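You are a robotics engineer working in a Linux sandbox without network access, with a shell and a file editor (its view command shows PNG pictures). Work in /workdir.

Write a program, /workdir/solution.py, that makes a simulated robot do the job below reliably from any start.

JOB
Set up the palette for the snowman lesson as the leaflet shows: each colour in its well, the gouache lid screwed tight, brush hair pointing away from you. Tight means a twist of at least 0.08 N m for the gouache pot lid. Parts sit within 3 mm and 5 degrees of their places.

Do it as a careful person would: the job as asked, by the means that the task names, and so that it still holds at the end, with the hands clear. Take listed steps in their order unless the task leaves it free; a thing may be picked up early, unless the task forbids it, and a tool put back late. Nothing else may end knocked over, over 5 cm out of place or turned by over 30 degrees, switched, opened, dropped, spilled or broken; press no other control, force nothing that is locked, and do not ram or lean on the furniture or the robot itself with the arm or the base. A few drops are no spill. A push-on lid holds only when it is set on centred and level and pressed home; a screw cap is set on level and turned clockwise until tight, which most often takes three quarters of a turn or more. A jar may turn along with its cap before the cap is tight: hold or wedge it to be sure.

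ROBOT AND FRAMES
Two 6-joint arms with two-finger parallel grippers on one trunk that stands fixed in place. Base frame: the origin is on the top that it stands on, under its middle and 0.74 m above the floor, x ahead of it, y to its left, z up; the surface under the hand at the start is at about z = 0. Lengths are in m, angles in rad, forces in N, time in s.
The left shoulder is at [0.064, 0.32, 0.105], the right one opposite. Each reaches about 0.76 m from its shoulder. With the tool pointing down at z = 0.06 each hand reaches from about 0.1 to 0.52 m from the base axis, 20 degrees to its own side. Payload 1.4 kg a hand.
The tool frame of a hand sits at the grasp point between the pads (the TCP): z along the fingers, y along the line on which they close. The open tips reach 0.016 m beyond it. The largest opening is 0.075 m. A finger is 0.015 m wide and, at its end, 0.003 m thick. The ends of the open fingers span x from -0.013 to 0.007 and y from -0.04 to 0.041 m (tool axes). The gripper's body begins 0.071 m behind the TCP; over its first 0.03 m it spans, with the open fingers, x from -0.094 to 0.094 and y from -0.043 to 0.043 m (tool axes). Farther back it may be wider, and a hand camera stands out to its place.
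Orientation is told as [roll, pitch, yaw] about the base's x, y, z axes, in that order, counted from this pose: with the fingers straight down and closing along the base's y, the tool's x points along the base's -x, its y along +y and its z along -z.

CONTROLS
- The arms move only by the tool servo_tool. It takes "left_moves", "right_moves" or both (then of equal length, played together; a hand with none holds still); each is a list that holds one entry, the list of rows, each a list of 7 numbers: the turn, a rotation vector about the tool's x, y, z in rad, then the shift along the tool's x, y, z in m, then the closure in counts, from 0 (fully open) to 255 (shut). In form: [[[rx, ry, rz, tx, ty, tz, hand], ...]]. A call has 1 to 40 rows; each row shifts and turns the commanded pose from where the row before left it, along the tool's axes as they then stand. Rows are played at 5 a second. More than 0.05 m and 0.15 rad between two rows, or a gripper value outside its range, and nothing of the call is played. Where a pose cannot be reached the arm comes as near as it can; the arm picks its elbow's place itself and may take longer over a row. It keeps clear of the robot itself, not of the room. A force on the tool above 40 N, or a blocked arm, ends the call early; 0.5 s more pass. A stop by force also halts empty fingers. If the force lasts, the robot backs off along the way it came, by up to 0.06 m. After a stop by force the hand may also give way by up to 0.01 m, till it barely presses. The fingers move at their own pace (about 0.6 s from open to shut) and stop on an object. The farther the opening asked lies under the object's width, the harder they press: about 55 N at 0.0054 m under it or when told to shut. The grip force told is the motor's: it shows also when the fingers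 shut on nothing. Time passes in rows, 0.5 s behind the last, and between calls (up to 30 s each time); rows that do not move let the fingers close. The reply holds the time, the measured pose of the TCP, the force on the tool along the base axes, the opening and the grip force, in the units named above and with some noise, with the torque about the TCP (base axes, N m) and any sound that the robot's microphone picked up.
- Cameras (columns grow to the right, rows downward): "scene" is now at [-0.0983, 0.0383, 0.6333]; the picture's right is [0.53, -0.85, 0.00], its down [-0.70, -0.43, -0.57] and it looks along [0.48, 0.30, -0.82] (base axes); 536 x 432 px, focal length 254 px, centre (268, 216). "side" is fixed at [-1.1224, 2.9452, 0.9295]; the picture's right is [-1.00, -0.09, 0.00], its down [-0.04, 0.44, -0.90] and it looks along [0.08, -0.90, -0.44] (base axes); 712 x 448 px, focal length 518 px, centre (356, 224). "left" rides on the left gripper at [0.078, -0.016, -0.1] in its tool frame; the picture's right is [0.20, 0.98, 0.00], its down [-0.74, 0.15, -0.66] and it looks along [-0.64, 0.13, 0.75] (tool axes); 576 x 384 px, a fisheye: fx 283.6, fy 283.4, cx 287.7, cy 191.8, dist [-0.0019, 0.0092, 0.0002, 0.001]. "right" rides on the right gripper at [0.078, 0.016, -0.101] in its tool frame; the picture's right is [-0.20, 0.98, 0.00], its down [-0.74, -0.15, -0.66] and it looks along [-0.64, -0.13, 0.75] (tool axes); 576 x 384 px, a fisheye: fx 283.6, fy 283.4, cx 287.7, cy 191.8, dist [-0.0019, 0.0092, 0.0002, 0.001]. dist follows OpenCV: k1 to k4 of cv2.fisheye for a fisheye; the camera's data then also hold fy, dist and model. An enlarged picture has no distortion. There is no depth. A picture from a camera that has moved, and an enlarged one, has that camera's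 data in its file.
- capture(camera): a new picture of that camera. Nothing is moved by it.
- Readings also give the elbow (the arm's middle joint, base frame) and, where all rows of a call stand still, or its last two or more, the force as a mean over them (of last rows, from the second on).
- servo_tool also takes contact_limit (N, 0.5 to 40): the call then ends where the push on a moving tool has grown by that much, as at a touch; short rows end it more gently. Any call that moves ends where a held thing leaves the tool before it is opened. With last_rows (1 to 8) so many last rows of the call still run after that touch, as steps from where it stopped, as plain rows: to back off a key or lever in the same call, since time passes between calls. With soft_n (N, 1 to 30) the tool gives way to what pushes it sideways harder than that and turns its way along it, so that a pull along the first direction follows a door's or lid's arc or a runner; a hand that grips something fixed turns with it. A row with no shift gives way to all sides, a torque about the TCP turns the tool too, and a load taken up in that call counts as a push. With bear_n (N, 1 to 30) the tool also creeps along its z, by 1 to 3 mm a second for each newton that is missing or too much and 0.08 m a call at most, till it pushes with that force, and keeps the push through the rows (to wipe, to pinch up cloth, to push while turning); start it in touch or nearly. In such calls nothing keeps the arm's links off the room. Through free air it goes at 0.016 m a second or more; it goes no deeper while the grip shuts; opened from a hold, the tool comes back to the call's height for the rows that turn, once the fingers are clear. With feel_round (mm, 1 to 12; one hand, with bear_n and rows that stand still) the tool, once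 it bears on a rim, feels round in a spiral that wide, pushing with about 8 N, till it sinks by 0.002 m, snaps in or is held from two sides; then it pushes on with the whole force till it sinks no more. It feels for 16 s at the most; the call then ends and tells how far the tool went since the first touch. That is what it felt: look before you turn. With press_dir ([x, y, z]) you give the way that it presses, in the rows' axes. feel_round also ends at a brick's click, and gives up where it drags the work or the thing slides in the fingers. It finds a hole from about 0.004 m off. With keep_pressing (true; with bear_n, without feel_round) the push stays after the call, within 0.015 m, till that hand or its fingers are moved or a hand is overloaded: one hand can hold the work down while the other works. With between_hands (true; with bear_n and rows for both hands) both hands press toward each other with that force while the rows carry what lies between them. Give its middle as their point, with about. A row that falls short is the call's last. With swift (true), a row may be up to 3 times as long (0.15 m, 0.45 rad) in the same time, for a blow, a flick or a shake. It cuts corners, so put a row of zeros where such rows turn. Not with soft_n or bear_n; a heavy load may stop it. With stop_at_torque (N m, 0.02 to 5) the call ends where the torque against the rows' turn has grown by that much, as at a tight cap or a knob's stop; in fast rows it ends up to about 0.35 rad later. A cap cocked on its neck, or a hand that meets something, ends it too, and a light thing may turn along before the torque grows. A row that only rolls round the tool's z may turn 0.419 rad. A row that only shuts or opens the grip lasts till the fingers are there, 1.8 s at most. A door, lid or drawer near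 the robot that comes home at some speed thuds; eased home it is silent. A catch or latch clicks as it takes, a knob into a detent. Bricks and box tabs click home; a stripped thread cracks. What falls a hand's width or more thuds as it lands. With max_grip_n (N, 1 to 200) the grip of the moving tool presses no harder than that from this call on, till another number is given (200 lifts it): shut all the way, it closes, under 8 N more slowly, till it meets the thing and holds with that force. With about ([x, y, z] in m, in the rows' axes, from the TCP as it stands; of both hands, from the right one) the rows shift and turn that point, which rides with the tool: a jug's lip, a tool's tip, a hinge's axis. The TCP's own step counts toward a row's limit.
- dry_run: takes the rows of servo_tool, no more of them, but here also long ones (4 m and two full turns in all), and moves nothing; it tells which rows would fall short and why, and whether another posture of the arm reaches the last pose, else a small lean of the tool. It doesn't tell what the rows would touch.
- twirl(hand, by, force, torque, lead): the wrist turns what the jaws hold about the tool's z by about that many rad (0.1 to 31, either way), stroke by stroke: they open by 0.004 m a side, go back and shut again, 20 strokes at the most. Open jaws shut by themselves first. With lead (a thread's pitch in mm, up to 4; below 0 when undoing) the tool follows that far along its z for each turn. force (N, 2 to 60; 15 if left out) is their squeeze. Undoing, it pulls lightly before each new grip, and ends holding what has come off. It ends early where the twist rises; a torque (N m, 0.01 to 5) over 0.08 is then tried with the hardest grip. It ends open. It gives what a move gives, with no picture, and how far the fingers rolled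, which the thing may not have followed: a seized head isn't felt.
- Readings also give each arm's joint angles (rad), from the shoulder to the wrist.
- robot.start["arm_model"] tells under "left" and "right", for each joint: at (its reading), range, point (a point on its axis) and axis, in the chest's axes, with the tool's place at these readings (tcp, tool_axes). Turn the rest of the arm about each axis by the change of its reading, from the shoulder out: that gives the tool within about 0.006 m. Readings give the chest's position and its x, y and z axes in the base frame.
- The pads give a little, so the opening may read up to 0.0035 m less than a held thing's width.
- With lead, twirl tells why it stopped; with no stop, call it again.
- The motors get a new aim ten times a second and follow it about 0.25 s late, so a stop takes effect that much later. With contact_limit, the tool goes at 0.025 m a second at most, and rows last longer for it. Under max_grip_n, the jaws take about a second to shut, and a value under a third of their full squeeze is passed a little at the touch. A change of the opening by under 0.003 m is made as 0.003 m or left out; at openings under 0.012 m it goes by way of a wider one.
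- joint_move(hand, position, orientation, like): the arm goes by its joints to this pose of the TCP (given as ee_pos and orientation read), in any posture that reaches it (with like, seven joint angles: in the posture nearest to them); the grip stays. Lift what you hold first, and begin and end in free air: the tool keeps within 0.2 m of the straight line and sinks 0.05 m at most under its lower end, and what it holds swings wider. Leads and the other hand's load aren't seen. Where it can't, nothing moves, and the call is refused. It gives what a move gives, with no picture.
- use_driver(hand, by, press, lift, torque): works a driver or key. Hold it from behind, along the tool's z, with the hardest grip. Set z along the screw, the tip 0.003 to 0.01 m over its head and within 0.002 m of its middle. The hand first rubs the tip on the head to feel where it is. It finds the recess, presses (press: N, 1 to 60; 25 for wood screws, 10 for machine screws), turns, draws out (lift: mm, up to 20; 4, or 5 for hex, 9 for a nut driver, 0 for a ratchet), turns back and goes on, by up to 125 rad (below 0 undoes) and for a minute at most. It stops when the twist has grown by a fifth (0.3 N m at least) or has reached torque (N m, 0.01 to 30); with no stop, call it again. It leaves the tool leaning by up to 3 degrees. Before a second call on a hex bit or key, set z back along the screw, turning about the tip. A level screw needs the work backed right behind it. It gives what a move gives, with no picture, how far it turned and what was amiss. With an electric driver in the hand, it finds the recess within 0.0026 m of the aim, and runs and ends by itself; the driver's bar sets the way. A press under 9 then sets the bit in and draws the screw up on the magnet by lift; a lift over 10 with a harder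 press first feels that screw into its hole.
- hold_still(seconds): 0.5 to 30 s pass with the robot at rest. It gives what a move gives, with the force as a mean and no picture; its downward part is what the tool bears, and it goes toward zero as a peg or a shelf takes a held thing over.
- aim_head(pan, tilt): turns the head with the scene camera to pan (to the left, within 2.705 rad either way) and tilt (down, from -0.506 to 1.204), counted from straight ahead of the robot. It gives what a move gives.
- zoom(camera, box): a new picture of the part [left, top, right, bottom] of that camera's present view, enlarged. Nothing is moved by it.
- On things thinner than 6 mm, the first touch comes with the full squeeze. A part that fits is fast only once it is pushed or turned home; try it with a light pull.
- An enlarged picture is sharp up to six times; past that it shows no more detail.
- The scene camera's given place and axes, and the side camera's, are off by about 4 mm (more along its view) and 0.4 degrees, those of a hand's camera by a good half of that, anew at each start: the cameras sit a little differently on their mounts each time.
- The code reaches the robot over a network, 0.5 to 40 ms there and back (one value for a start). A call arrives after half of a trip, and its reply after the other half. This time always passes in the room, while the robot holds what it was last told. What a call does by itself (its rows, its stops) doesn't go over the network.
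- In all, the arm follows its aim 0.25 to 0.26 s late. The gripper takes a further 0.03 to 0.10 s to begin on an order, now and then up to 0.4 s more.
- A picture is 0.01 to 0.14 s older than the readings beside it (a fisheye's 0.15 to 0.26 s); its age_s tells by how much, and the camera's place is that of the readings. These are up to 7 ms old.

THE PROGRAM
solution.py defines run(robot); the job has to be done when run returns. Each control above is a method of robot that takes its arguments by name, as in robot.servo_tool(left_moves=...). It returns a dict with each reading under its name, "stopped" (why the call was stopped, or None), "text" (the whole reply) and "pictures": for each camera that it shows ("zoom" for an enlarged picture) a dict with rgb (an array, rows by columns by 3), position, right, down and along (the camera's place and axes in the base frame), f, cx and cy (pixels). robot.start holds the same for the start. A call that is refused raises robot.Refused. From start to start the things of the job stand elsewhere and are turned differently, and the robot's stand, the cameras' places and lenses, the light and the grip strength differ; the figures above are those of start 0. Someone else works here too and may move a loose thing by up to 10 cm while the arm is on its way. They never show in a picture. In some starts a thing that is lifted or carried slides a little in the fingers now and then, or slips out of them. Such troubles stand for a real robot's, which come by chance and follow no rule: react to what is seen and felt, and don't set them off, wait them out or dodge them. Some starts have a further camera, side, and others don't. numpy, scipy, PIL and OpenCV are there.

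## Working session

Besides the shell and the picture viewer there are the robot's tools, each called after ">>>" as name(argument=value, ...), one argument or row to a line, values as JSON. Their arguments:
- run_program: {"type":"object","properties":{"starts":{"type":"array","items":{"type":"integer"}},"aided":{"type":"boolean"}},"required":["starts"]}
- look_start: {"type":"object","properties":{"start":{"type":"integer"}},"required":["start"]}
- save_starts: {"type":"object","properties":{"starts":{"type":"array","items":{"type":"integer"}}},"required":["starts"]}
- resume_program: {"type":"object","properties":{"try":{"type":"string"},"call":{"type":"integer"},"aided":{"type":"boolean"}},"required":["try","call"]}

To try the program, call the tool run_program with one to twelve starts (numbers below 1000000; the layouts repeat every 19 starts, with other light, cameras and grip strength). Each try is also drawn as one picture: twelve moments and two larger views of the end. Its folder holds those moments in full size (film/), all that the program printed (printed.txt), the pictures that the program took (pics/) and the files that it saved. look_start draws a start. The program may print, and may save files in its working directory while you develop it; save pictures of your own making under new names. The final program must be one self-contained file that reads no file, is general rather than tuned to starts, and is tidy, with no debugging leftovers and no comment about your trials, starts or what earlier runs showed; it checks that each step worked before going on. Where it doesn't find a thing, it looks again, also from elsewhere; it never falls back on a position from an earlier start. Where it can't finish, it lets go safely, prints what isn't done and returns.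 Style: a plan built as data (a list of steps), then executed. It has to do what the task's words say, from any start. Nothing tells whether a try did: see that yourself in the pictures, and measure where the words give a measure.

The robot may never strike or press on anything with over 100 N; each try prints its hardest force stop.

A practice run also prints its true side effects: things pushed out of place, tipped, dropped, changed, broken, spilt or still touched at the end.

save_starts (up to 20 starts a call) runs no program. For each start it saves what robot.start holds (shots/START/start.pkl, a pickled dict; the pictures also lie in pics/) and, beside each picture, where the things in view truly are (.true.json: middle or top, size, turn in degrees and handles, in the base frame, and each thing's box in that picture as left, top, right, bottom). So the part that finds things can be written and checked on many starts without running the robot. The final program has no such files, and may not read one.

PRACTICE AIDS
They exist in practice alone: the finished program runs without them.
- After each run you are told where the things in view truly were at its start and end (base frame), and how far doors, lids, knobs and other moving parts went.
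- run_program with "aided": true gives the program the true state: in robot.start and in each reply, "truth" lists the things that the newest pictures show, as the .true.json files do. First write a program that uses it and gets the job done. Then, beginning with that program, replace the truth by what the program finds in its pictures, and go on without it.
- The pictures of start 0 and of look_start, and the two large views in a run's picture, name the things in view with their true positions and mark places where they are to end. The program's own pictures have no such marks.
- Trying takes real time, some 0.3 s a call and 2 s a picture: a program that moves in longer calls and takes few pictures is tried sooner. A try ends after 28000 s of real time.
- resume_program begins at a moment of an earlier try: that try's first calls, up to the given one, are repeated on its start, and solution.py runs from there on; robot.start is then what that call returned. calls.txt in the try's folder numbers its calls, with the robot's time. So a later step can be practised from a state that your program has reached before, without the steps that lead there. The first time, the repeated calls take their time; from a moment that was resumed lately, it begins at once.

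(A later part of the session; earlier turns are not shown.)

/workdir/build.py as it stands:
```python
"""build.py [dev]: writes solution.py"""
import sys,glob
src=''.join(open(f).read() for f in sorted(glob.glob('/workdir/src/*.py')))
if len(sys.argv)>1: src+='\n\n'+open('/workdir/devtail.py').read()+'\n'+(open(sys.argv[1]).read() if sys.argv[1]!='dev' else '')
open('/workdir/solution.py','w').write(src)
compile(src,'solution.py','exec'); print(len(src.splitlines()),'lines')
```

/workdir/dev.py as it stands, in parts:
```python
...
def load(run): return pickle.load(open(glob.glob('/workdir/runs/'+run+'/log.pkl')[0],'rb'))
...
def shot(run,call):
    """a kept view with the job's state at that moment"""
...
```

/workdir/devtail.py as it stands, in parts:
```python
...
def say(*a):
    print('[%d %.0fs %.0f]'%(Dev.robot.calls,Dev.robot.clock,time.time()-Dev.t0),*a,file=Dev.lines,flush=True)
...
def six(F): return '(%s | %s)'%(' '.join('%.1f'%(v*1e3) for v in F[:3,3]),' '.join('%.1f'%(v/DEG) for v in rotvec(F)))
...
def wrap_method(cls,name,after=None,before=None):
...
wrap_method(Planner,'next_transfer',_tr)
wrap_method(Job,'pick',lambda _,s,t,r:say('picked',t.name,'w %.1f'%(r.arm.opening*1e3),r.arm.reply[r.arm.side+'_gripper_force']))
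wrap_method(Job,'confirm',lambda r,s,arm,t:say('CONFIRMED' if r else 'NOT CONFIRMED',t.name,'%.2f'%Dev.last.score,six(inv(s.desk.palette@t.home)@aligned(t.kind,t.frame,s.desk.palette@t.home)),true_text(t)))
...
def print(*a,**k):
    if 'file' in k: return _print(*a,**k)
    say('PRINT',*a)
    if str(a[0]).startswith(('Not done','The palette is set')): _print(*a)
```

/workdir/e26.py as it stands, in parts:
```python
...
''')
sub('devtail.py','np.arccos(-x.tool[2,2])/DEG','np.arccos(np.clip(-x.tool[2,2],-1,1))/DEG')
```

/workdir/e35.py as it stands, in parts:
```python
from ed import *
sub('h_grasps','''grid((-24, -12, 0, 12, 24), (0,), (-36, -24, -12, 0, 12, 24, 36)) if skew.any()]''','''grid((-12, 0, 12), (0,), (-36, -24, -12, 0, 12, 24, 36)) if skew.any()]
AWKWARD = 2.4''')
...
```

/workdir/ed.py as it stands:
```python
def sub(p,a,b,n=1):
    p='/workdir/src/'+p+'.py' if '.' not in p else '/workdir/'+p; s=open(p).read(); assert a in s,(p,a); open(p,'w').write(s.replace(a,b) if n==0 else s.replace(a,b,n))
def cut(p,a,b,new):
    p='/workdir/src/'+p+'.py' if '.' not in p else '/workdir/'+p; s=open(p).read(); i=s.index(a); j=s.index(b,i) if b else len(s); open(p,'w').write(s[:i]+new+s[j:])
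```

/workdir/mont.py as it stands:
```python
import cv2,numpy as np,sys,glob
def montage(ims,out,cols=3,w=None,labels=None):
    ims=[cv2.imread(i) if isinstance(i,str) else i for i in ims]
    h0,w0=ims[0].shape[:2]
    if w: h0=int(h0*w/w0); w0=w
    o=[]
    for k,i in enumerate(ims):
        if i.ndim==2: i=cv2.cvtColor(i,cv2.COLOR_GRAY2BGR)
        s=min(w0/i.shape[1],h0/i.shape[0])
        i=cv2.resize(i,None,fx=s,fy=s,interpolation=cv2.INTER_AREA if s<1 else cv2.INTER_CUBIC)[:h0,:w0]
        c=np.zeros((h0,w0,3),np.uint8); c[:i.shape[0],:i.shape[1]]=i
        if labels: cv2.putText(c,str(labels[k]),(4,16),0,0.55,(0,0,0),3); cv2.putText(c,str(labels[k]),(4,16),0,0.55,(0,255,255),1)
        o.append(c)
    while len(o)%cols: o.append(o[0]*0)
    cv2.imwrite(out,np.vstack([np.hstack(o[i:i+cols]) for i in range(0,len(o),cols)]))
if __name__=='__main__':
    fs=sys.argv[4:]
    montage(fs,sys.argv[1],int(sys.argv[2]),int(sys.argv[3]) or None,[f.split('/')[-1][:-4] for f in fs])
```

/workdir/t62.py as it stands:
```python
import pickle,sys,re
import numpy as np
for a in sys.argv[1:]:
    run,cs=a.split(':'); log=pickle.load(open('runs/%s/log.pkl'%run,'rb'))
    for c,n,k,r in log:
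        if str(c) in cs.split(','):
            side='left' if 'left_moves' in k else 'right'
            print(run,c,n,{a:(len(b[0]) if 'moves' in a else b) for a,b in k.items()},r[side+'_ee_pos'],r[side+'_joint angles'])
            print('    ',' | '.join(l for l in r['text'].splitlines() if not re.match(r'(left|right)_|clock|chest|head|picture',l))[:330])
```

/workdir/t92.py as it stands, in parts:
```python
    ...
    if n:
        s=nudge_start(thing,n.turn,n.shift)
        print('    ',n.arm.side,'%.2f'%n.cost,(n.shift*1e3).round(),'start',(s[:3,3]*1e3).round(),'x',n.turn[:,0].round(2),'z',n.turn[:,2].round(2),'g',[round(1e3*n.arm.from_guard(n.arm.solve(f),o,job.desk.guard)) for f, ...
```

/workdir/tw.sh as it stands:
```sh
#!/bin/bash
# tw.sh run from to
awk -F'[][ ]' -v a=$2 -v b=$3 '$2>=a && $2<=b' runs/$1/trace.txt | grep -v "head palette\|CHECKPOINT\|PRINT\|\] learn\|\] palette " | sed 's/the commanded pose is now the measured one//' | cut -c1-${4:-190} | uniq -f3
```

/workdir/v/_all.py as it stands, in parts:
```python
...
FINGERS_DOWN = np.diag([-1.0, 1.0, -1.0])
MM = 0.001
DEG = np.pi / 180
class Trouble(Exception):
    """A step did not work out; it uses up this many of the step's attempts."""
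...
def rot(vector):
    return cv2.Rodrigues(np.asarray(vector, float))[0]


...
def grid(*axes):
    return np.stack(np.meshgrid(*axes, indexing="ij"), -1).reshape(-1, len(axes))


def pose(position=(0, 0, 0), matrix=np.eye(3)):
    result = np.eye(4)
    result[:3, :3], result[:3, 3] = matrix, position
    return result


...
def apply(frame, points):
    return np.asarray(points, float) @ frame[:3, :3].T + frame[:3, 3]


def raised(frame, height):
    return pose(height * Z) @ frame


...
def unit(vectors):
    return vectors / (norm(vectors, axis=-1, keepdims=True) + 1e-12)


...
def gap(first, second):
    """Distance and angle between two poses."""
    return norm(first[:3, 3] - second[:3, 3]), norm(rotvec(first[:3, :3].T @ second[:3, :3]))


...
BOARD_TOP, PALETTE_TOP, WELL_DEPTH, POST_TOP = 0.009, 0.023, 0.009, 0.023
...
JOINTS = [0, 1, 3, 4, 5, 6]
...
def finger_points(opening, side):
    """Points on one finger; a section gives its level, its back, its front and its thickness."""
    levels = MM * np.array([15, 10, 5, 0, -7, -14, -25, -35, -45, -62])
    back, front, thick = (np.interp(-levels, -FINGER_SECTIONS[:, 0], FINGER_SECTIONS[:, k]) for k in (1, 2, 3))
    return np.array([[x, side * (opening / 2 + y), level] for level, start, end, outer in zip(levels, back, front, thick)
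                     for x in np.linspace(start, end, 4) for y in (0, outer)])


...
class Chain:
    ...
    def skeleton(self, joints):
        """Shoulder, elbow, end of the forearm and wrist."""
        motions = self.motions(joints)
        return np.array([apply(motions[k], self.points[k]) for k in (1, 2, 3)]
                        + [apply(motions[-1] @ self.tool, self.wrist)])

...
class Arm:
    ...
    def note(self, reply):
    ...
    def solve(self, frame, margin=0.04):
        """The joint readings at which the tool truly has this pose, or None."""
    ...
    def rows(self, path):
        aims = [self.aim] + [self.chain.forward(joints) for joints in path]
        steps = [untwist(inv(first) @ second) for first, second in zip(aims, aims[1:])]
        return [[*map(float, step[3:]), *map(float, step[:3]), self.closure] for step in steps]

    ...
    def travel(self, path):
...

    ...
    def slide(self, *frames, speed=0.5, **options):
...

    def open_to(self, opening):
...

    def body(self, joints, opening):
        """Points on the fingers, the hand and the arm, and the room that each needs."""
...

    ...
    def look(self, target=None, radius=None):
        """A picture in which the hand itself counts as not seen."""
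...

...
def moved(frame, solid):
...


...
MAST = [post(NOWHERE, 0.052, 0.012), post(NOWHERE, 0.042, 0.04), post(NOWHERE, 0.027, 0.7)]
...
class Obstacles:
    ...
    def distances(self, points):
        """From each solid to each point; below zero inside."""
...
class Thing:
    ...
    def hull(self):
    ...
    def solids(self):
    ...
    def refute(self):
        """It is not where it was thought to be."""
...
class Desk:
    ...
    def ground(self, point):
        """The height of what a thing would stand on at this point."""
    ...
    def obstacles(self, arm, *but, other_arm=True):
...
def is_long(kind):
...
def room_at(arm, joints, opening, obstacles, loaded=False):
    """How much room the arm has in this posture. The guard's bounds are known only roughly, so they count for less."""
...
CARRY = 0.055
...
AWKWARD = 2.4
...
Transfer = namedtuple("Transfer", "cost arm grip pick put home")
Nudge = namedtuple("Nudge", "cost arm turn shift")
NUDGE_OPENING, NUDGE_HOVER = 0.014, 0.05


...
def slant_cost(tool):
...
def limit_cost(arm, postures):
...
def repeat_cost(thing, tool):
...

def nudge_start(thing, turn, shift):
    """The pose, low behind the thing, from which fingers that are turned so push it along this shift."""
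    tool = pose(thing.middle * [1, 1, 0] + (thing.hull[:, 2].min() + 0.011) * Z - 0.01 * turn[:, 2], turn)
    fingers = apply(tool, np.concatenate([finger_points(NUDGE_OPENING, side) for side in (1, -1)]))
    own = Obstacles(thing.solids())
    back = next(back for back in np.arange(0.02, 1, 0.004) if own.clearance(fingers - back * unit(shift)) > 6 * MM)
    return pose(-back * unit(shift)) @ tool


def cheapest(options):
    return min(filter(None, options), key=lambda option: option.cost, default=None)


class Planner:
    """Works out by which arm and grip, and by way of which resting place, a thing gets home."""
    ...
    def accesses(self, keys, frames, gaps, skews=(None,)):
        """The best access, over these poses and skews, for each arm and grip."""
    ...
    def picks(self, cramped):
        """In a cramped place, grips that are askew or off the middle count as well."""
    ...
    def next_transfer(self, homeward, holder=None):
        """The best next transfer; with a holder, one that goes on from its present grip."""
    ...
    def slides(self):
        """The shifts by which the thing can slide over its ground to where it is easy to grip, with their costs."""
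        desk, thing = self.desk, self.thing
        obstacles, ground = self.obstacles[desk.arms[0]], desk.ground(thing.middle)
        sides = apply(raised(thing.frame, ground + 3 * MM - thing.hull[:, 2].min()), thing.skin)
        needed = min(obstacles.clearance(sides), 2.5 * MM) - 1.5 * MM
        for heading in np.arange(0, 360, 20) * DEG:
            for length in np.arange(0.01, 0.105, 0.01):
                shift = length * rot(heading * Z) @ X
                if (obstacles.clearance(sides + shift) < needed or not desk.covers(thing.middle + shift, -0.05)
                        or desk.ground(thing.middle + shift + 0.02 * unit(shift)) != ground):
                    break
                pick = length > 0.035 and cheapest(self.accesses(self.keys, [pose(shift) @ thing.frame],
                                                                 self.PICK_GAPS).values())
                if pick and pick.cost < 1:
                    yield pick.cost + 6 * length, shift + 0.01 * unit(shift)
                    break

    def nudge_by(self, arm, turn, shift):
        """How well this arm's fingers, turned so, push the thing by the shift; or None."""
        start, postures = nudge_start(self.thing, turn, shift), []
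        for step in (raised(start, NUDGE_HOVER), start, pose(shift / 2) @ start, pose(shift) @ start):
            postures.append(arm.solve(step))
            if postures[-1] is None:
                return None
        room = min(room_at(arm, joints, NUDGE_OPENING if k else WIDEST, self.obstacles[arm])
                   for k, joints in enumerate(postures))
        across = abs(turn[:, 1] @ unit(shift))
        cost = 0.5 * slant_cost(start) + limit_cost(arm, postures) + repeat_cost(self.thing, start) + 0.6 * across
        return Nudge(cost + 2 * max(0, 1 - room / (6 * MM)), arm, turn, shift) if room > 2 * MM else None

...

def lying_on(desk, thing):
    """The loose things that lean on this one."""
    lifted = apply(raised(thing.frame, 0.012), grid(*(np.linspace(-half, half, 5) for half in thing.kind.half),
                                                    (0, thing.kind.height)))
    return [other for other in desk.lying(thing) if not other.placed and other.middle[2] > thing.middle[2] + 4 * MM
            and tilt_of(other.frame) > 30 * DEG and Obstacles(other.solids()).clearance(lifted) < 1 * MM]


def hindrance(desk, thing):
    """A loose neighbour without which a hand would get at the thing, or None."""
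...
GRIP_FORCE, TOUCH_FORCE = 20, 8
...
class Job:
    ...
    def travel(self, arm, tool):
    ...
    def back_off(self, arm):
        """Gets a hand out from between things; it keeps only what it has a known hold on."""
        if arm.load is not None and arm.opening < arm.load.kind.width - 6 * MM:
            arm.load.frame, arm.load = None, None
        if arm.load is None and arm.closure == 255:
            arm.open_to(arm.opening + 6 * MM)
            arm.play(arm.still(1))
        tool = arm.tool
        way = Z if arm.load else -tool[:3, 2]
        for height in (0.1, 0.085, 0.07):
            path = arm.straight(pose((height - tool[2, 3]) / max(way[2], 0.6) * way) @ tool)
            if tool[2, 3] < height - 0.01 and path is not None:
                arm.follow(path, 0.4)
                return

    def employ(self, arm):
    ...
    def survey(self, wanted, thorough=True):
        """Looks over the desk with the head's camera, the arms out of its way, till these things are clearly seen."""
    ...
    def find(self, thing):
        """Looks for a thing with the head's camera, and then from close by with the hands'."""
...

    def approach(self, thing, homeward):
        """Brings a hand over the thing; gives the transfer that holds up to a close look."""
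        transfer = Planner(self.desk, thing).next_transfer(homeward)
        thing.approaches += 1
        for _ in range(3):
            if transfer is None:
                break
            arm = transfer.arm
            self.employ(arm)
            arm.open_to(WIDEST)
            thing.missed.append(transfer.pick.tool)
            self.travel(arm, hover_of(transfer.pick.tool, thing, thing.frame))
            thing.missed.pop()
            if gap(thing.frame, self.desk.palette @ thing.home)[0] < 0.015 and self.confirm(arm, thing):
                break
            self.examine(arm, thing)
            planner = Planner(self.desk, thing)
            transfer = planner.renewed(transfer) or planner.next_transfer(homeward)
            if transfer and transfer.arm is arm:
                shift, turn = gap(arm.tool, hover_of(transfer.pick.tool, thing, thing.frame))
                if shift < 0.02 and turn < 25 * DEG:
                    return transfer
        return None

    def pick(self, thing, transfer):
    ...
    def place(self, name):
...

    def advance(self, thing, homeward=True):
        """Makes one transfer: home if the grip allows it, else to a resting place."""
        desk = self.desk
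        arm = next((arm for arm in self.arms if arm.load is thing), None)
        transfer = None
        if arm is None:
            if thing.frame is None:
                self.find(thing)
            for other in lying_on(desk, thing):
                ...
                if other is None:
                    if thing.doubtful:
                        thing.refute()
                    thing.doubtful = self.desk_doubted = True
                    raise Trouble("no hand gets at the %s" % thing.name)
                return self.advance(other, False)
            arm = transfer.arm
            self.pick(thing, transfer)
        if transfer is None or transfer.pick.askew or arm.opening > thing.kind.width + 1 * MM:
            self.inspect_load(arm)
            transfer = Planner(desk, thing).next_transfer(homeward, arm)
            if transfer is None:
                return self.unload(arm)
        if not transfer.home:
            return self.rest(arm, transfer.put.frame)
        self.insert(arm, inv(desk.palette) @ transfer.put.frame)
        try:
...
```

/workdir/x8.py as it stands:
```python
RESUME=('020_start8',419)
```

```bash
cd /workdir && cat > e36.py <<'E'
from ed import *
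sub('h_grasps','''Nudge = namedtuple("Nudge", "cost arm turn shift")
NUDGE_OPENING, NUDGE_HOVER = 0.014, 0.05
''','''Nudge = namedtuple("Nudge", "cost arm over start shift")
''')
cut('h_grasps','def nudge_start','def cheapest','''def nudge_start(thing, turn, shift):
    """The pose, low behind the thing, from which the shut fingers, turned so, push it along this shift."""
    tool = pose(thing.middle * [1, 1, 0] + (thing.hull[:, 2].min() + 0.013) * Z - 0.01 * turn[:, 2], turn)
    fingers = apply(tool, np.concatenate([finger_points(0, side)[:56] for side in (1, -1)]))
    backs = -np.arange(0.09, 0.015, -0.003)[:, None] * unit(shift)
    gaps = Obstacles(thing.solids()).distances((fingers + backs[:, None]).reshape(-1, 3)).min(0).reshape(len(backs), -1)
    return pose(backs[max(np.argmax(gaps.min(1) < 9 * MM) - 1, 0)]) @ tool


''')
cut('h_grasps','    def nudge_by','def lying_on','''    def nudge_by(self, arm, start, shift):
        """How well this arm's shut fingers push the thing by the shift from this start; or None."""
        over, postures, room = raised(start, CARRY), [], np.inf
        for step in (start, pose(shift / 2) @ start, pose(shift) @ start, over):
            postures.append(arm.solve(step))
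            room = -1 if postures[-1] is None else min(room, room_at(arm, postures[-1], 0, self.obstacles[arm]))
            if room < 1 * MM:
                return None
        cost = 0.3 * slant_cost(start) + limit_cost(arm, postures) + repeat_cost(self.thing, start)
        return Nudge(cost + 3 * max(0, 1 - room / (6 * MM)), arm, over, start, shift)

    def next_nudge(self):
        """The best push that gets a small thing out of a cramped place, or None."""
        thing, options = self.thing, []
        if is_long(thing.kind) or self.desk.ground(thing.middle) == PALETTE_TOP or any(
                pick.cost < 1.5 for pick in self.picks(False).values()):
            return None
        leans = range(-36, 37, 18)
        for cost, shift in self.slides():
            for spin, roll, pitch in DEG * grid(range(0, 360, 30), leans, leans):
                turn = rot((np.arctan2(shift[1], shift[0]) + spin) * Z) @ rot(pitch * Y) @ rot(roll * X) @ FINGERS_DOWN
                start = nudge_start(thing, turn, shift)
                nudges = filter(None, (self.nudge_by(arm, start, shift) for arm in self.desk.arms))
                options += [nudge._replace(cost=nudge.cost + cost) for nudge in nudges]
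        return cheapest(options)


''')
sub('h_grasps','yield pick.cost + 6 * length, shift + 0.01 * unit(shift)','yield pick.cost + 6 * length, shift + 0.012 * unit(shift)')
sub('i_job','''    def approach(self, thing, homeward):
        """Brings a hand over the thing; gives the transfer that holds up to a close look."""
        transfer = Planner(self.desk, thing).next_transfer(homeward)
        thing.approaches += 1
''','''    def nudge(self, thing):
        """Pushes a thing out of a cramped place with the shut fingers; tells whether there was a way to."""
        nudge = None if thing.doubtful else Planner(self.desk, thing).next_nudge()
        if nudge is None:
            return False
        arm, end = nudge.arm, pose(nudge.shift) @ nudge.start
        self.employ(arm)
        thing.missed.append(nudge.start)
        arm.open_to(0)
        self.travel(arm, nudge.over)
        if arm.slide(nudge.start, speed=0.15, contact_limit=TOUCH_FORCE) and gap(arm.tool, nudge.start)[0] > 5 * MM:
            raise Trouble("the fingers did not get behind the %s" % thing.name)
        arm.slide(end, speed=0.1, contact_limit=TOUCH_FORCE)
        way = unit(nudge.shift)
        thing.frame = pose(max((arm.tool - nudge.start)[:3, 3] @ way - 9 * MM, 0) * way) @ thing.frame
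        arm.slide(pose(-6 * MM * way) @ arm.tool, pose(CARRY * Z - 6 * MM * way) @ arm.tool)
        self.survey([thing], False)
        return True

    def approach(self, thing, transfer, homeward):
        """Brings a hand over the thing; gives the transfer that holds up to a close look."""
        thing.approaches += 1
''')
cut('i_job','    def advance(self','        if transfer is None or transfer.pick.askew','''    def fetch(self, thing, homeward):
        """Picks the thing up and gives the transfer so begun; or else makes room for that."""
        desk = self.desk
        if thing.frame is None:
            self.find(thing)
        for other in lying_on(desk, thing):
            return self.advance(other, False)
        transfer = Planner(desk, thing).next_transfer(homeward)
        if transfer and transfer.pick.cost > AWKWARD and self.nudge(thing):
            return None
        transfer = self.approach(thing, transfer, homeward)
        if thing.placed:
            return None
        if transfer:
            self.pick(thing, transfer)
            return transfer
        other = hindrance(desk, thing) if homeward else None
        if other is not None:
            self.advance(other, False)
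        elif not self.nudge(thing):
            if thing.doubtful:
                thing.refute()
            thing.doubtful = self.desk_doubted = True
            raise Trouble("no hand gets at the %s" % thing.name)
        return None

    def advance(self, thing, homeward=True):
        """Makes one transfer: home if the grip allows it, else to a resting place."""
        desk = self.desk
        transfer = None if any(arm.load is thing for arm in self.arms) else self.fetch(thing, homeward)
        arm = next((arm for arm in self.arms if arm.load is thing), None)
        if arm is None:
            return None
''')
sub('i_job','''        if arm.load is None and arm.closure == 255:
            arm.open_to''','''        if arm.load is None and arm.closure == 255 and arm.opening > 3 * MM:
            arm.open_to''')
sub('devtail.py',"wrap_method(Job,'pick'","wrap_method(Planner,'next_nudge',lambda r,s:say('nudge',s.thing.name,r and (r.arm.side,round(r.cost,2),(r.shift*1e3).round(),six(r.start))))\nwrap_method(Job,'nudge',lambda r,s,t:r and say('nudged to',six(t.frame)))\nwrap_method(Job,'pick'")
sub('t92.py',"s=nudge_start(thing,n.turn,n.shift)","s=n.start")
sub('t92.py',"'x',n.turn[:,0].round(2),'z',n.turn[:,2].round(2)","'x',s[:3,0].round(2),'z',s[:3,2].round(2)")
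sub('t92.py',".014","0",0)
sub('t92.py',",.075)",",0)")
E
python e36.py && OMP_NUM_THREADS=1 python t92.py
```

```text
025_start89 None 5 3 8 s
     left 1.18 [-82.   0.   0.] start [  92. -171.   22.] x [-0.95  0.    0.31] z [-0.29 -0.31 -0.9 ] g [20, 14, 14, 17]
025_start73 None 5 3 8 s
     right 0.85 [62.  0.  0.] start [   6. -164.   23.] x [ 1. -0.  0.] z [-0.   -0.31 -0.95] g [18, 14, 12, 11]
025_start74 None 6 3 9 s
     left 1.08 [-62.   0.   0.] start [  78. -165.   22.] x [-0.95  0.    0.31] z [-0.29 -0.31 -0.9 ] g [26, 16, 17, 18]
025_start75 None 6 2 8 s
     right 0.57 [-52.   0.   0.] start [  96. -169.   23.] x [ 0.82 -0.48  0.31] z [ 0.27 -0.15 -0.95] g [23, 13, 13, 13]
025_start88 None 5 4 9 s
025_start71 None 6 3 8 s
     right 0.49 [-52.   0.   0.] start [  91. -173.   23.] x [ 0.82 -0.48  0.31] z [ 0.27 -0.15 -0.95] g [28, 19, 19, 18]
023_start59 None 6 3 8 s
     right 0.72 [62.  0.  0.] start [   4. -174.   23.] x [ 0.82 -0.48  0.31] z [ 0.27 -0.15 -0.95] g [23, 18, 14, 14]
023_start61 right 1.4 5 3 8 s
     right 0.37 [49. 18.  0.] start [  -3. -186.   23.] x [-0.61 -0.73  0.31] z [-0.2  -0.24 -0.95] g [27, 16, 11, 14]
023_start67 None 6 3 8 s
     right 1.21 [-52.   0.   0.] start [  75. -167.   23.] x [-1.  0.  0.] z [-0.   -0.31 -0.95] g [17, 14, 13, 12]
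023_start70 left 2.9 5 3 8 s
     right 2.08 [62.  0.  0.] start [  11. -167.   22.] x [ 0.95 -0.    0.31] z [ 0.29 -0.31 -0.9 ] g [20, 9, 7, 6]
```

```bash
cd /workdir && python - <<'E'
from ed import *
cut('h_grasps','                pick = length > 0.035','    def nudge_by','''                if round(100 * length) in (4, 6, 8):
                    picks = self.accesses(self.keys, [pose(shift) @ thing.frame], self.PICK_GAPS)
                    cost = min([AWKWARD] + [pick.cost for pick in picks.values()])
                    yield cost + 6 * length, shift + 0.012 * unit(shift)
                    if cost < 1:
                        break

''')
sub('h_grasps','np.arange(0.01, 0.105, 0.01)','np.arange(0.01, 0.085, 0.01)')
sub('h_grasps','slide over its ground to where it is easy to grip, with their costs','slide over its ground, each with the cost of a grip at its end')
E
OMP_NUM_THREADS=1 python t92.py | cut -c1-150; echo "RESUME=('025_start89',273)" > x8.py; python build.py x8.py
```

```text
025_start89 None 6 3 12 s
     left 0.95 [-92.   0.   0.] start [  92. -171.   22.] x [-0.95  0.    0.31] z [-0.29 -0.31 -0.9 ] g [20, 14, 15, 17]
025_start73 None 6 3 11 s
     right 0.70 [72.  0.  0.] start [   6. -164.   23.] x [ 1. -0.  0.] z [-0.   -0.31 -0.95] g [18, 14, 12, 11]
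025_start74 None 6 3 10 s
     left 0.79 [-72.   0.   0.] start [  78. -165.   22.] x [-0.95  0.    0.31] z [-0.29 -0.31 -0.9 ] g [26, 16, 17, 20]
025_start75 None 6 3 9 s
     right 0.47 [72.  0.  0.] start [ -13. -169.   23.] x [-0.82 -0.48  0.31] z [-0.27 -0.15 -0.95] g [40, 27, 13, 13]
025_start88 None 5 3 11 s
     left 3.92 [-52.   0.   0.] start [  80. -160.   21.] x [-0.95  0.    0.31] z [-0.25 -0.59 -0.77] g [24, 7, 7, 10]
025_start71 None 6 3 9 s
     right 0.47 [72.  0.  0.] start [ -17. -173.   23.] x [-0.82 -0.48  0.31] z [-0.27 -0.15 -0.95] g [42, 27, 16, 15]
023_start59 None 6 3 10 s
     right 0.57 [72.  0.  0.] start [   4. -174.   23.] x [ 0.82 -0.48  0.31] z [ 0.27 -0.15 -0.95] g [23, 18, 14, 13]
023_start61 right 1.4 6 3 10 s
     right 0.37 [49. 18.  0.] start [  -3. -186.   23.] x [-0.61 -0.73  0.31] z [-0.2  -0.24 -0.95] g [27, 16, 11, 14]
023_start67 None 6 3 11 s
     right 0.73 [72.  0.  0.] start [ -15. -167.   23.] x [-1.  0.  0.] z [ 0.   -0.31 -0.95] g [31, 15, 12, 13]
023_start70 left 2.9 6 3 10 s
     left 1.85 [-92.   0.   0.] start [  95. -167.   22.] x [-0.95  0.    0.31] z [-0.29 -0.31 -0.9 ] g [21, 15, 15, 17]
2415 lines
```

>>> resume_program(
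  try="025_start89",
  call=273,
)

```text
start 89: the program ran to its end; ended at 1096 s after 310 calls; force stops 0; side effects: none; picture: runs/027_start89/film.png
truly, at the start (base frame, m): ochre paint pan middle [0.419, 0.003, 0.02], turned -90.0 degrees; orange paint pan middle [0.363, -0.063, 0.02], turned -92.0 degrees; lemon paint pan middle [0.486, 0.071, 0.02], turned -87.0 degrees; leaf green paint pan middle [0.309, 0.004, 0.02], turned -124.0 degrees; turquoise paint pan middle [0.504, 0.123, 0.02], turned -98.0 degrees; cobalt paint pan middle [0.126, -0.152, 0.011], turned -131.0 degrees; violet paint pan middle [0.225, 0.03, 0.02], turned -160.0 degrees; grey paint pan middle [0.498, -0.001, 0.02], turned 85.0 degrees; sienna paint pan middle [0.301, 0.082, 0.02], turned 70.0 degrees; red paint pan middle [0.437, -0.086, 0.02], turned -2.0 degrees; rose paint pan middle [0.042, -0.174, 0.011], turned -63.0 degrees; black paint pan middle [0.41, 0.087, 0.02], turned 3.0 degrees; mixing dish middle [0.3, -0.585, 0.02], turned 0.0 degrees; steel dipper middle [0.44, -0.618, 0.032], turned 85.0 degrees; square gouache pot middle [0.215, -0.098, 0.032], turned -74.0 degrees; teal wash brush middle [0.349, -0.675, 0.029], turned 0.0 degrees
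truly, at the end (base frame, m): ochre paint pan middle [0.278, -0.23, 0.025], turned -91.0 degrees; orange paint pan middle [0.326, -0.229, 0.025], turned -90.0 degrees; lemon paint pan middle [0.374, -0.229, 0.025], turned 0.0 degrees; leaf green paint pan middle [0.422, -0.23, 0.025], turned 180.0 degrees; turquoise paint pan middle [0.422, -0.284, 0.025], turned 0.0 degrees; cobalt paint pan middle [0.422, -0.329, 0.025], turned 179.0 degrees; violet paint pan middle [0.422, -0.373, 0.025], turned -180.0 degrees; grey paint pan middle [0.422, -0.417, 0.025], turned 90.0 degrees; sienna paint pan middle [0.278, -0.285, 0.025], turned 0.0 degrees; red paint pan middle [0.277, -0.33, 0.025], turned 0.0 degrees; rose paint pan middle [0.277, -0.373, 0.025], turned -90.0 degrees; black paint pan middle [0.279, -0.417, 0.025], turned -180.0 degrees; mixing dish middle [0.35, -0.35, 0.025], turned -90.0 degrees; steel dipper middle [0.4, -0.472, 0.037], turned 85.0 degrees; square gouache pot middle [0.295, -0.473, 0.037], turned 180.0 degrees; teal wash brush middle [0.349, -0.144, 0.043], turned -1.0 degrees
The palette is set up.
```

```bash
cd /workdir; head -34 runs/027_start89/trace.txt | cut -c1-190;  grep -E "TROUBLE|STOPPED|TEXT|UNLOAD|NOT CONF|REVIEW|FAILED|CRASH|END" runs/027_start89/trace.txt | cut -c1-170
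```

```text
[276 476s 7] STEP find the palette done
[276 476s 7] CHECKPOINT find the palette
[279 484s 16] head palette 0.97 (357.6 -315.0 23.0 | 0.0 0.0 -0.1)
[291 521s 90] head palette 0.96 (357.6 -315.0 23.0 | 0.0 0.0 -0.1)
[304 543s 122] head palette 0.88 (357.6 -315.0 23.0 | 0.0 0.0 -0.1)
[314 543s 178] surveyed; missing [] doubtful [] tilted []
[314 543s 178] STEP look over the desk done
[314 543s 178] CHECKPOINT look over the desk
[314 543s 178] STEP put the leaf green pan in its place done
[314 543s 178] STEP put the lemon pan in its place done
[314 543s 178] STEP put the orange pan in its place done
[314 543s 178] STEP put the ochre pan in its place done
[314 543s 178] STEP put the turquoise pan in its place done
[314 543s 178] STEP put the cobalt pan in its place done
[314 543s 178] STEP put the violet pan in its place done
[314 543s 178] STEP put the grey pan in its place done
[314 543s 178] STEP put the sienna pan in its place done
[314 543s 178] STEP put the red pan in its place done
[314 543s 183] plan rose pan None
[314 543s 194] nudge rose pan ('left', np.float64(0.92), array([-92.,   0.,   0.]), '(91.3 -169.9 22.1 | 4.0 -160.2 25.4)')
[318 593s 231]    miss [ 0.3  0.5 -0.1] [ 0.1 -0.2 -0.1] F [0.5, 0.0, 0.3]  
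[319 598s 237]    miss [ 0.7 -0.5 -1.1] [ 0.2  0.3 -0.3] F [-0.2, 0.2, 0.1]  
[324 614s 253] head palette 0.97 (357.6 -315.0 23.0 | 0.0 0.0 -0.1)
[334 614s 261] surveyed; missing [] doubtful [] tilted []
[334 614s 261] nudged to (-6.8 -196.6 1.0 | 2.1 -0.8 54.9)
[334 614s 262] plan rose pan left cost 2.4 slant 39/40 open 50 home False skew 0 to (238.1 -14.9 9.0 | 0.0 0.0 -30.0)
[335 621s 372] TROUBLE in travel : the left arm has no free way
[335 621s 372] PRINT put the rose pan in its place: the left arm has no free way
[335 621s 376] plan rose pan right cost 2.3 slant 10/0 open 53 home True skew 27 to (285.5 -372.9 14.0 | 0.0 0.0 179.9)
[338 662s 413] examine rose pan moved [0.9 3.6 2.5] 2.0 deg tilt 0.3 z 3.4 score 0.94 
[341 668s 418]    miss [-0.1  0.8  0.4] [0.2 0.1 0.2] F [-0.4, 0.6, -0.3]  
[343 672s 423] picked rose pan w 36.6 16.4
[344 672s 424] load 0.81/0.81 change (tool axes) [-2.2 -1.5 -1.3] [ 8.4 -0.8  7.8] y 1.4 w 36.6 
[344 672s 426] plan rose pan right cost 0.8 slant 12/8 open 37 home False skew 0 to (238.1 -14.9 9.0 | -0.0 -0.0 -120.0)
[335 621s 372] TROUBLE in travel : the left arm has no free way
[473 895s 775] TROUBLE in grasp : the fingers met something on the way to the lid
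[478 908s 789]    STOPPED stopped in row 4 (right hand): the arm was blocked (forearm on the robot's body); the commanded pose is now the measured one
[479 911s 793] TROUBLE in grasp : the fingers met something on the way to the lid
[518 997s 928]    STOPPED stopped in row 23 (right hand): the torque grew by the amount asked; the commanded pose is now the measured one
[519 998s 930]    STOPPED stopped in row 3 (right hand): the torque grew by the amount asked; the commanded pose is now the measured one
[583 1096s 1075] END
```

```bash
cd /workdir && ./tw.sh 027_start89 466 500 | cut -c1-190; OMP_NUM_THREADS=1 python t62.py 027_start89:471,472,473,476,477,478,479 | cut -c1-330
```

```text
[468 885s 762] CONFIRMED dipper 0.85 (-0.4 -0.5 0.5 | -0.1 -0.2 0.0) 
[468 885s 762] STEP put the dipper in its place done
[468 885s 763] plan lid right cost 0.1 slant 3/0 open 50 home True skew 0 to (302.4 -472.0 54.0 | 0.0 0.0 119.9)
[470 890s 769] examine lid moved [ 0.7  1.4 -2.8] 1.8 deg tilt 1.3 z 2.2 score 0.90 
[473 895s 775]    miss [-1.  -3.5  0.1] [-0.9  0.1  0.2] F [1.2, -0.7, 1.3]  
[473 895s 775] TROUBLE in grasp : the fingers met something on the way to the lid
[474 897s 778] plan lid right cost 0.5 slant 1/0 open 50 home True skew 0 to (302.4 -472.0 54.0 | 0.0 0.0 -60.1)
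[476 904s 786] examine lid moved [1.  1.3 0.7] 1.1 deg tilt 0.3 z 2.9 score 0.92 
[478 908s 789]    STOPPED stopped in row 4 (right hand): the arm was blocked (forearm on the robot's body); 
[479 911s 793]    miss [  3.1 -15.9   9.4] [-3.3 -0.9 -0.3] F [0.3, -0.5, 8.2] STOP 
[479 911s 793] TROUBLE in grasp : the fingers met something on the way to the lid
[480 913s 795] plan lid right cost 0.9 slant 0/0 open 50 home True skew 0 to (302.4 -472.0 54.0 | 0.0 0.0 149.9)
[482 920s 803] examine lid moved [ 0.1 -1.7 -1. ] 1.1 deg tilt 1.4 z 1.8 score 0.88 
[485 926s 808]    miss [-0.5  0.6 -0.4] [ 0.  -0.1 -0.4] F [-0.4, -0.2, 1.2]  
[487 930s 813] picked lid w 34.3 16.3
[489 934s 819] load 0.89/0.71 change (tool axes) [1.2 0.6 0.4] [-1.5 -0.3  0. ] y 0.3 w 34.3 
[492 936s 824]    miss [0.  0.4 0.1] [0.2 0.2 0. ] F [0.5, 0.3, 0.5]  
[493 936s 826] load 0.87/0.71 change (tool axes) [-0.   0.3 -0.1] [-0.2  0.1 -0. ] y 0.5 w 34.3 
[494 938s 827]    miss [ 0.5  0.9 -0.2] [0.1 0.1 0.1] F [0.5, -0.6, 0.0]  
[495 940s 831]    miss [-0.6 -0.1  1.3] [-0.2 -0.   0.1] F [0.5, 0.1, 5.2]  
[496 948s 852] turn_lid 3.43 False F [1.2, -1.8, 1.4] M [-0.01, 0.02, 0.01] w 34.3 tool (1.0 -0.5 -2.2 | 0.6 -0.4 -63.3) 
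[500 952s 857] CONFIRMED lid 0.89 (1.2 0.2 -1.3 | -0.4 -0.4 0.0) 
[500 952s 857] STEP put the lid in its place done
027_start89 471 servo_tool {'right_moves': 3} [0.0592, -0.0906, 0.0863] [1.382, -0.042, 0.0, 2.042, 1.229, 1.52, 0.805]
     right joints allow a turn about the tool's z of: [1.222, -0.873]
027_start89 472 servo_tool {'right_moves': 5} [0.0584, -0.09, 0.0573] [1.386, -0.014, 0.0, 2.133, 1.107, 1.52, 0.81]
     right joints allow a turn about the tool's z of: [0.873, -0.698]
027_start89 473 servo_tool {'right_moves': 9, 'contact_limit': 8} [0.0567, -0.0929, 0.0298] [1.393, 0.026, 0.0, 2.213, 1.0, 1.524, 0.815]
     right joints allow a turn about the tool's z of: [0.873, -0.524]Traceback (most recent call last):
  File "/workdir/t62.py", line 8, in <module>
    print(run,c,n,{a:(len(b[0]) if 'moves' in a else b) for a,b in k.items()},r[side+'_ee_pos'],r[side+'_joint angles'])
                                                                              ~^^^^^^^^^^^^^^^^
KeyError: 'right_ee_pos'
```

```bash
cd /workdir && OMP_NUM_THREADS=1 python t62.py 027_start89:475,477,478,479,485 | cut -c1-250; OMP_NUM_THREADS=1 python - <<'E'
from dev import *
v,job=shot('027_start89',476); arm=job.arms[1]; print((arm.errors*np.r_[[1/DEG]*8,[1e3]*3]).round(1), six(job.things['lid'].frame))
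log=pickle.load(open('runs/027_start89/log.pkl','rb'))
ob=job.desk.obstacles(arm,job.things['lid'])
for c,n,k,r in log:
    if c in(471,472,473,475,477,478,479,485) and 'right_ee_pos' in r:
        arm.note(r); pts,room=arm.body(arm.joints,.05); d=ob.distances(pts)-room; 
        mast=Obstacles([moved(pose(arm.errors[8:]),s) for s in MAST]); d=(mast.distances(pts)-room).min(0)
        print(c,six(arm.tool),'links',(d[-10:]*1e3).round(),'hand %.0f'%(d[:-10].min()*1e3),(apply(inv(arm.tool),pts[d[:-10].argmin()])*1e3).round())
        if c==478: print((pts[-10:]*1e3).round(), r['right_elbow'])
E
```

```text
027_start89 475 servo_tool {'right_moves': 28} [0.0642, -0.0904, 0.0821] [1.7, -0.239, 0.0, 2.196, 1.26, 1.518, -2.007]
     right joints allow a turn about the tool's z of: [0.524, 0.0] | the right forearm leant on something, up to 14 N
027_start89 477 servo_tool {'right_moves': 2} [0.0638, -0.0927, 0.0813] [1.716, -0.239, 0.0, 2.199, 1.267, 1.534, -1.998]
     right joints allow a turn about the tool's z of: [0.524, 0.0] | the right forearm leant on something, up to 17 N
027_start89 478 servo_tool {'right_moves': 5} [0.0627, -0.0933, 0.0719] [1.719, -0.241, 0.0, 2.239, 1.222, 1.529, -2.004]
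     right joints allow a turn about the tool's z of: [0.698, 0.0] | the right forearm leant on something, up to 40 N | hardest press of base, trunk or arm so far: 35 N | stops so far: 1 | stopped in row 4 (right hand): the arm was blocked (forearm o
027_start89 479 servo_tool {'right_moves': 13, 'contact_limit': 8} [0.0651, -0.1018, 0.0352] [1.724, -0.195, 0.0, 2.358, 1.096, 1.541, -1.988]
     right joints allow a turn about the tool's z of: [0.0, 0.0] | the right forearm leant on something, up to 32 N | hardest press of base, trunk or arm so far: 35 N | stops so far: 1 | stopped in row 13 (right hand): the force on the tool changed b
027_start89 485 servo_tool {'right_moves': 9, 'contact_limit': 8} [0.0564, -0.0894, 0.0274] [1.349, -0.051, 0.0, 2.29, 0.986, 1.525, 1.304]
     right joints allow a turn about the tool's z of: [0.349, -1.047] | hardest press of base, trunk or arm so far: 35 N | stops so far: 1
[ 0.2  1.  -0.1 -4.3  0.7  2.9 -0.2 -1.5  7.2  1.2  0.2] (51.3 -72.2 2.2 | -0.2 1.5 90.2)
471 (52.0 -72.0 78.0 | 46.8 -172.5 1.6) links [216. 178. 155. 121.  90.  65.  41.  36.  37.  38.] hand 5 [   8.   44. -130.]
472 (51.8 -71.9 49.0 | 46.6 -172.6 1.3) links [209. 173. 151. 118.  88.  64.  40.  35.  36.  37.] hand 6 [   8.   44. -130.]
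473 (50.6 -75.3 21.3 | 46.8 -172.4 2.6) links [199. 165. 144. 113.  84.  61.  39.  34.  34.  35.] hand 6 [   8.   44. -130.]
475 (53.6 -74.4 78.6 | 172.9 45.7 -1.5) links [266. 225. 196. 155. 114.  72.  23.  18.  21.  24.] hand 9 [ -17.  -44. -130.]
477 (53.0 -76.8 77.7 | 172.0 46.2 -0.4) links [266. 224. 196. 155. 113.  72.  23.  18.  21.  24.] hand 9 [   8.  -44. -130.]
478 (52.1 -77.5 68.4 | 172.3 47.1 -0.7) links [267. 226. 198. 156. 115.  74.  25.  20.  23.  26.] hand 10 [   8.  -44. -130.]
[[  74. -342.  362.]
 [  68. -301.  354.]
 [  62. -260.  346.]
 [  55. -219.  338.]
 [  49. -178.  330.]
 [  43. -137.  322.]
 [  37.  -96.  315.]
 [  37.  -96.  315.]
 [  38.  -99.  278.]
 [  38. -102.  241.]] [0.066, -0.3431, 0.3608]
479 (55.4 -86.7 31.3 | 170.3 45.5 -0.0) links [255. 215. 189. 150. 110.  71.  24.  19.  23.  27.] hand 14 [   8.  -44. -130.]
485 (52.2 -71.6 20.4 | -0.3 -179.4 1.8) links [218. 184. 163. 132. 104.  80.  55.  50.  51.  52.] hand 4 [  40.   32. -130.]
```

View /workdir/start0/pics/000_side.png

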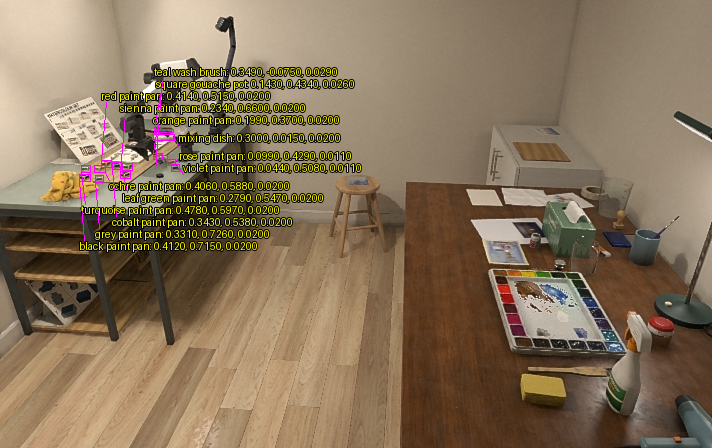

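```bash
cd /workdir && cat > t94.py <<'E'
import pickle,re,glob,sys,collections
for f in sorted(glob.glob('runs/%s/log.pkl'%(sys.argv[1] if len(sys.argv)>1 else '02*'))):
    for e in pickle.load(open(f,'rb')):
        if len(e)!=4: continue
        c,n,k,r=e
        t=[l for l in r['text'].splitlines() if re.search('leant|touch|struck|brush|bump',l) and 'stopped in' not in l]
        if t:
            s='left' if 'left' in t[0] else 'right'
            print(f[5:-8],c,t[0][:70],r.get(s+'_ee_pos'),r.get(s+'_joint angles'))
E
python t94.py | cut -c1-200 | head -60
```

```text
025_start89 451 the right forearm leant on something, up to 32 N [0.0433, -0.1946, 0.1105] [1.881, -0.201, 0.0, 2.155, 1.51, 1.812, 0.581]
027_start89 475 the right forearm leant on something, up to 14 N [0.0642, -0.0904, 0.0821] [1.7, -0.239, 0.0, 2.196, 1.26, 1.518, -2.007]
027_start89 477 the right forearm leant on something, up to 17 N [0.0638, -0.0927, 0.0813] [1.716, -0.239, 0.0, 2.199, 1.267, 1.534, -1.998]
027_start89 478 the right forearm leant on something, up to 40 N [0.0627, -0.0933, 0.0719] [1.719, -0.241, 0.0, 2.239, 1.222, 1.529, -2.004]
027_start89 479 the right forearm leant on something, up to 32 N [0.0651, -0.1018, 0.0352] [1.724, -0.195, 0.0, 2.358, 1.096, 1.541, -1.988]
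027_start89 480 the right forearm leant on something, up to 10 N [0.0648, -0.0978, 0.1003] [1.721, -0.237, 0.0, 2.124, 1.37, 1.539, -1.988]
```

```bash
cd /workdir && cat > t95.py <<'E'
from dev import *
import re
v,job=shot('027_start89',476); rows=[]
for f in sorted(glob.glob('runs/02[0-7]*/log.pkl')):
    for e in pickle.load(open(f,'rb')):
        if len(e)!=4: continue
        c,n,k,r=e
        for arm in job.arms:
            if arm.side+'_moves' not in k or n!='servo_tool': continue
            j=np.array(r[arm.side+'_joint angles'])[JOINTS]; b=arm.chain.skeleton(j)
            out=unit((b[3]-arm.chain.base)*[1,1,0]); lat=np.cross(Z,out)*arm.sign
            d=norm(b[2:,:2],axis=1).min()
            if d<.135: rows.append((round(d*1e3),f[5:-8],c,arm.side[0],'end along %.0f lat %.0f z %.0f'%(-b[2]@out*1e3,-b[2]@lat*1e3,b[2,2]*1e3),'wrist along %.0f z %.0f'%(-b[3]@out*1e3,b[3,2]*1e3),re.findall(r'up to (\d+) N',r['text'])))
rows.sort(); last=None
for r in rows:
    if r[-1] or last is None or (r[1],r[2]//6)!=last: print(*r)
    last=(r[1],r[2]//6)
E
OMP_NUM_THREADS=1 python t95.py | head -60
```

```text
79 025_start75 327 l end along -13 lat -78 z 287 wrist along -30 z 215 []
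79 025_start75 330 l end along -9 lat -79 z 303 wrist along -26 z 231 []
80 025_start75 329 l end along -14 lat -79 z 281 wrist along -30 z 209 []
80 025_start89 445 l end along -34 lat -73 z 292 wrist along -66 z 226 []
81 025_start75 326 l end along -12 lat -80 z 315 wrist along -29 z 243 []
81 025_start75 331 l end along -6 lat -81 z 329 wrist along -22 z 257 []
86 023_start62 221 r end along 47 lat -80 z 321 wrist along 32 z 249 []
87 025_start89 409 l end along -36 lat -79 z 291 wrist along -68 z 224 []
88 025_start71 431 l end along -4 lat -88 z 316 wrist along -6 z 242 []
88 025_start89 387 r end along 65 lat -59 z 307 wrist along 89 z 237 []
89 023_start62 322 l end along -14 lat -88 z 324 wrist along -17 z 250 []
89 025_start71 433 l end along -7 lat -89 z 297 wrist along -8 z 223 []
90 020_start14 364 l end along 85 lat -30 z 331 wrist along 97 z 258 []
90 023_start62 324 l end along -15 lat -89 z 306 wrist along -17 z 232 []
90 023_start62 333 r end along -9 lat -90 z 320 wrist along -11 z 246 []
90 023_start66 129 l end along 1 lat -90 z 319 wrist along -1 z 245 []
90 023_start66 133 l end along 1 lat -90 z 322 wrist along -1 z 248 []
90 025_start71 435 l end along -7 lat -90 z 263 wrist along -8 z 189 []
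90 025_start71 438 l end along -9 lat -90 z 321 wrist along -10 z 247 []
90 025_start75 324 l end along -9 lat -90 z 340 wrist along -26 z 268 []
91 020_start14 370 l end along 86 lat -30 z 331 wrist along 98 z 258 []
91 023_start62 327 l end along -15 lat -90 z 272 wrist along -18 z 198 []
91 023_start62 335 r end along -9 lat -91 z 272 wrist along -12 z 198 []
91 023_start62 336 r end along -10 lat -91 z 271 wrist along -12 z 197 []
91 023_start66 131 l end along 1 lat -91 z 273 wrist along -0 z 199 []
91 023_start66 132 l end along 2 lat -91 z 272 wrist along 0 z 198 []
91 025_start71 134 l end along -6 lat -91 z 326 wrist along -8 z 252 []
91 025_start71 208 l end along -7 lat -91 z 322 wrist along -9 z 248 []
92 023_start62 331 r end along -8 lat -92 z 321 wrist along -10 z 247 []
92 023_start67 352 l end along -18 lat -91 z 296 wrist along -19 z 222 []
92 025_start71 149 r end along -18 lat -90 z 324 wrist along -20 z 250 []
92 025_start71 211 l end along -7 lat -92 z 277 wrist along -8 z 203 []
92 025_start71 219 r end along -17 lat -90 z 321 wrist along -19 z 247 []
92 025_start71 222 r end along -17 lat -91 z 273 wrist along -20 z 199 []
92 025_start89 286 l end along -40 lat -83 z 328 wrist along -81 z 266 []
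92 025_start89 389 r end along 67 lat -63 z 308 wrist along 90 z 238 []
92 025_start89 392 r end along 60 lat -70 z 329 wrist along 83 z 259 []
93 023_start59 187 l end along -3 lat -93 z 323 wrist along -5 z 249 []
93 023_start59 219 l end along -3 lat -93 z 280 wrist along -4 z 206 []
93 023_start59 223 l end along -1 lat -93 z 323 wrist along -3 z 250 []
93 023_start59 458 l end along -34 lat -86 z 321 wrist along -36 z 247 []
93 023_start67 348 l end along -15 lat -92 z 309 wrist along -17 z 235 []
93 025_start71 137 l end along -15 lat -92 z 279 wrist along -14 z 205 []
93 025_start71 138 l end along -14 lat -92 z 273 wrist along -13 z 199 []
93 025_start71 146 r end along -19 lat -91 z 297 wrist along -21 z 223 []
93 025_start71 210 l end along -6 lat -93 z 303 wrist along -8 z 229 []
93 025_start71 217 r end along -13 lat -92 z 322 wrist along -15 z 248 []
93 025_start89 281 l end along -51 lat -77 z 309 wrist along -92 z 247 []
93 025_start89 283 l end along -51 lat -78 z 308 wrist along -93 z 247 []
93 025_start89 449 r end along 73 lat 58 z 319 wrist along 98 z 249 []
93 025_start89 450 r end along 73 lat 58 z 319 wrist along 98 z 249 []
94 023_start59 183 l end along -4 lat -94 z 281 wrist along -5 z 207 []
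94 023_start59 186 l end along -6 lat -94 z 296 wrist along -7 z 222 []
94 023_start59 218 l end along -2 lat -94 z 308 wrist along -4 z 234 []
94 023_start59 222 l end along -3 lat -94 z 297 wrist along -5 z 223 []
94 023_start67 349 l end along -17 lat -92 z 280 wrist along -19 z 206 []
94 025_start71 143 r end along -16 lat -93 z 321 wrist along -18 z 247 []
94 025_start71 145 r end along -19 lat -92 z 320 wrist along -21 z 246 []
94 025_start71 357 l end along 48 lat -81 z 244 wrist along 73 z 174 []
94 025_start89 280 l end along -43 lat -84 z 327 wrist along -83 z 265 []Traceback (most recent call last):
  File "/workdir/t95.py", line 16, in <module>
    if r[-1] or last is None or (r[1],r[2]//6)!=last: print(*r)
                                                      ~~~~~^^^^
BrokenPipeError: [Errno 32] Broken pipe
```

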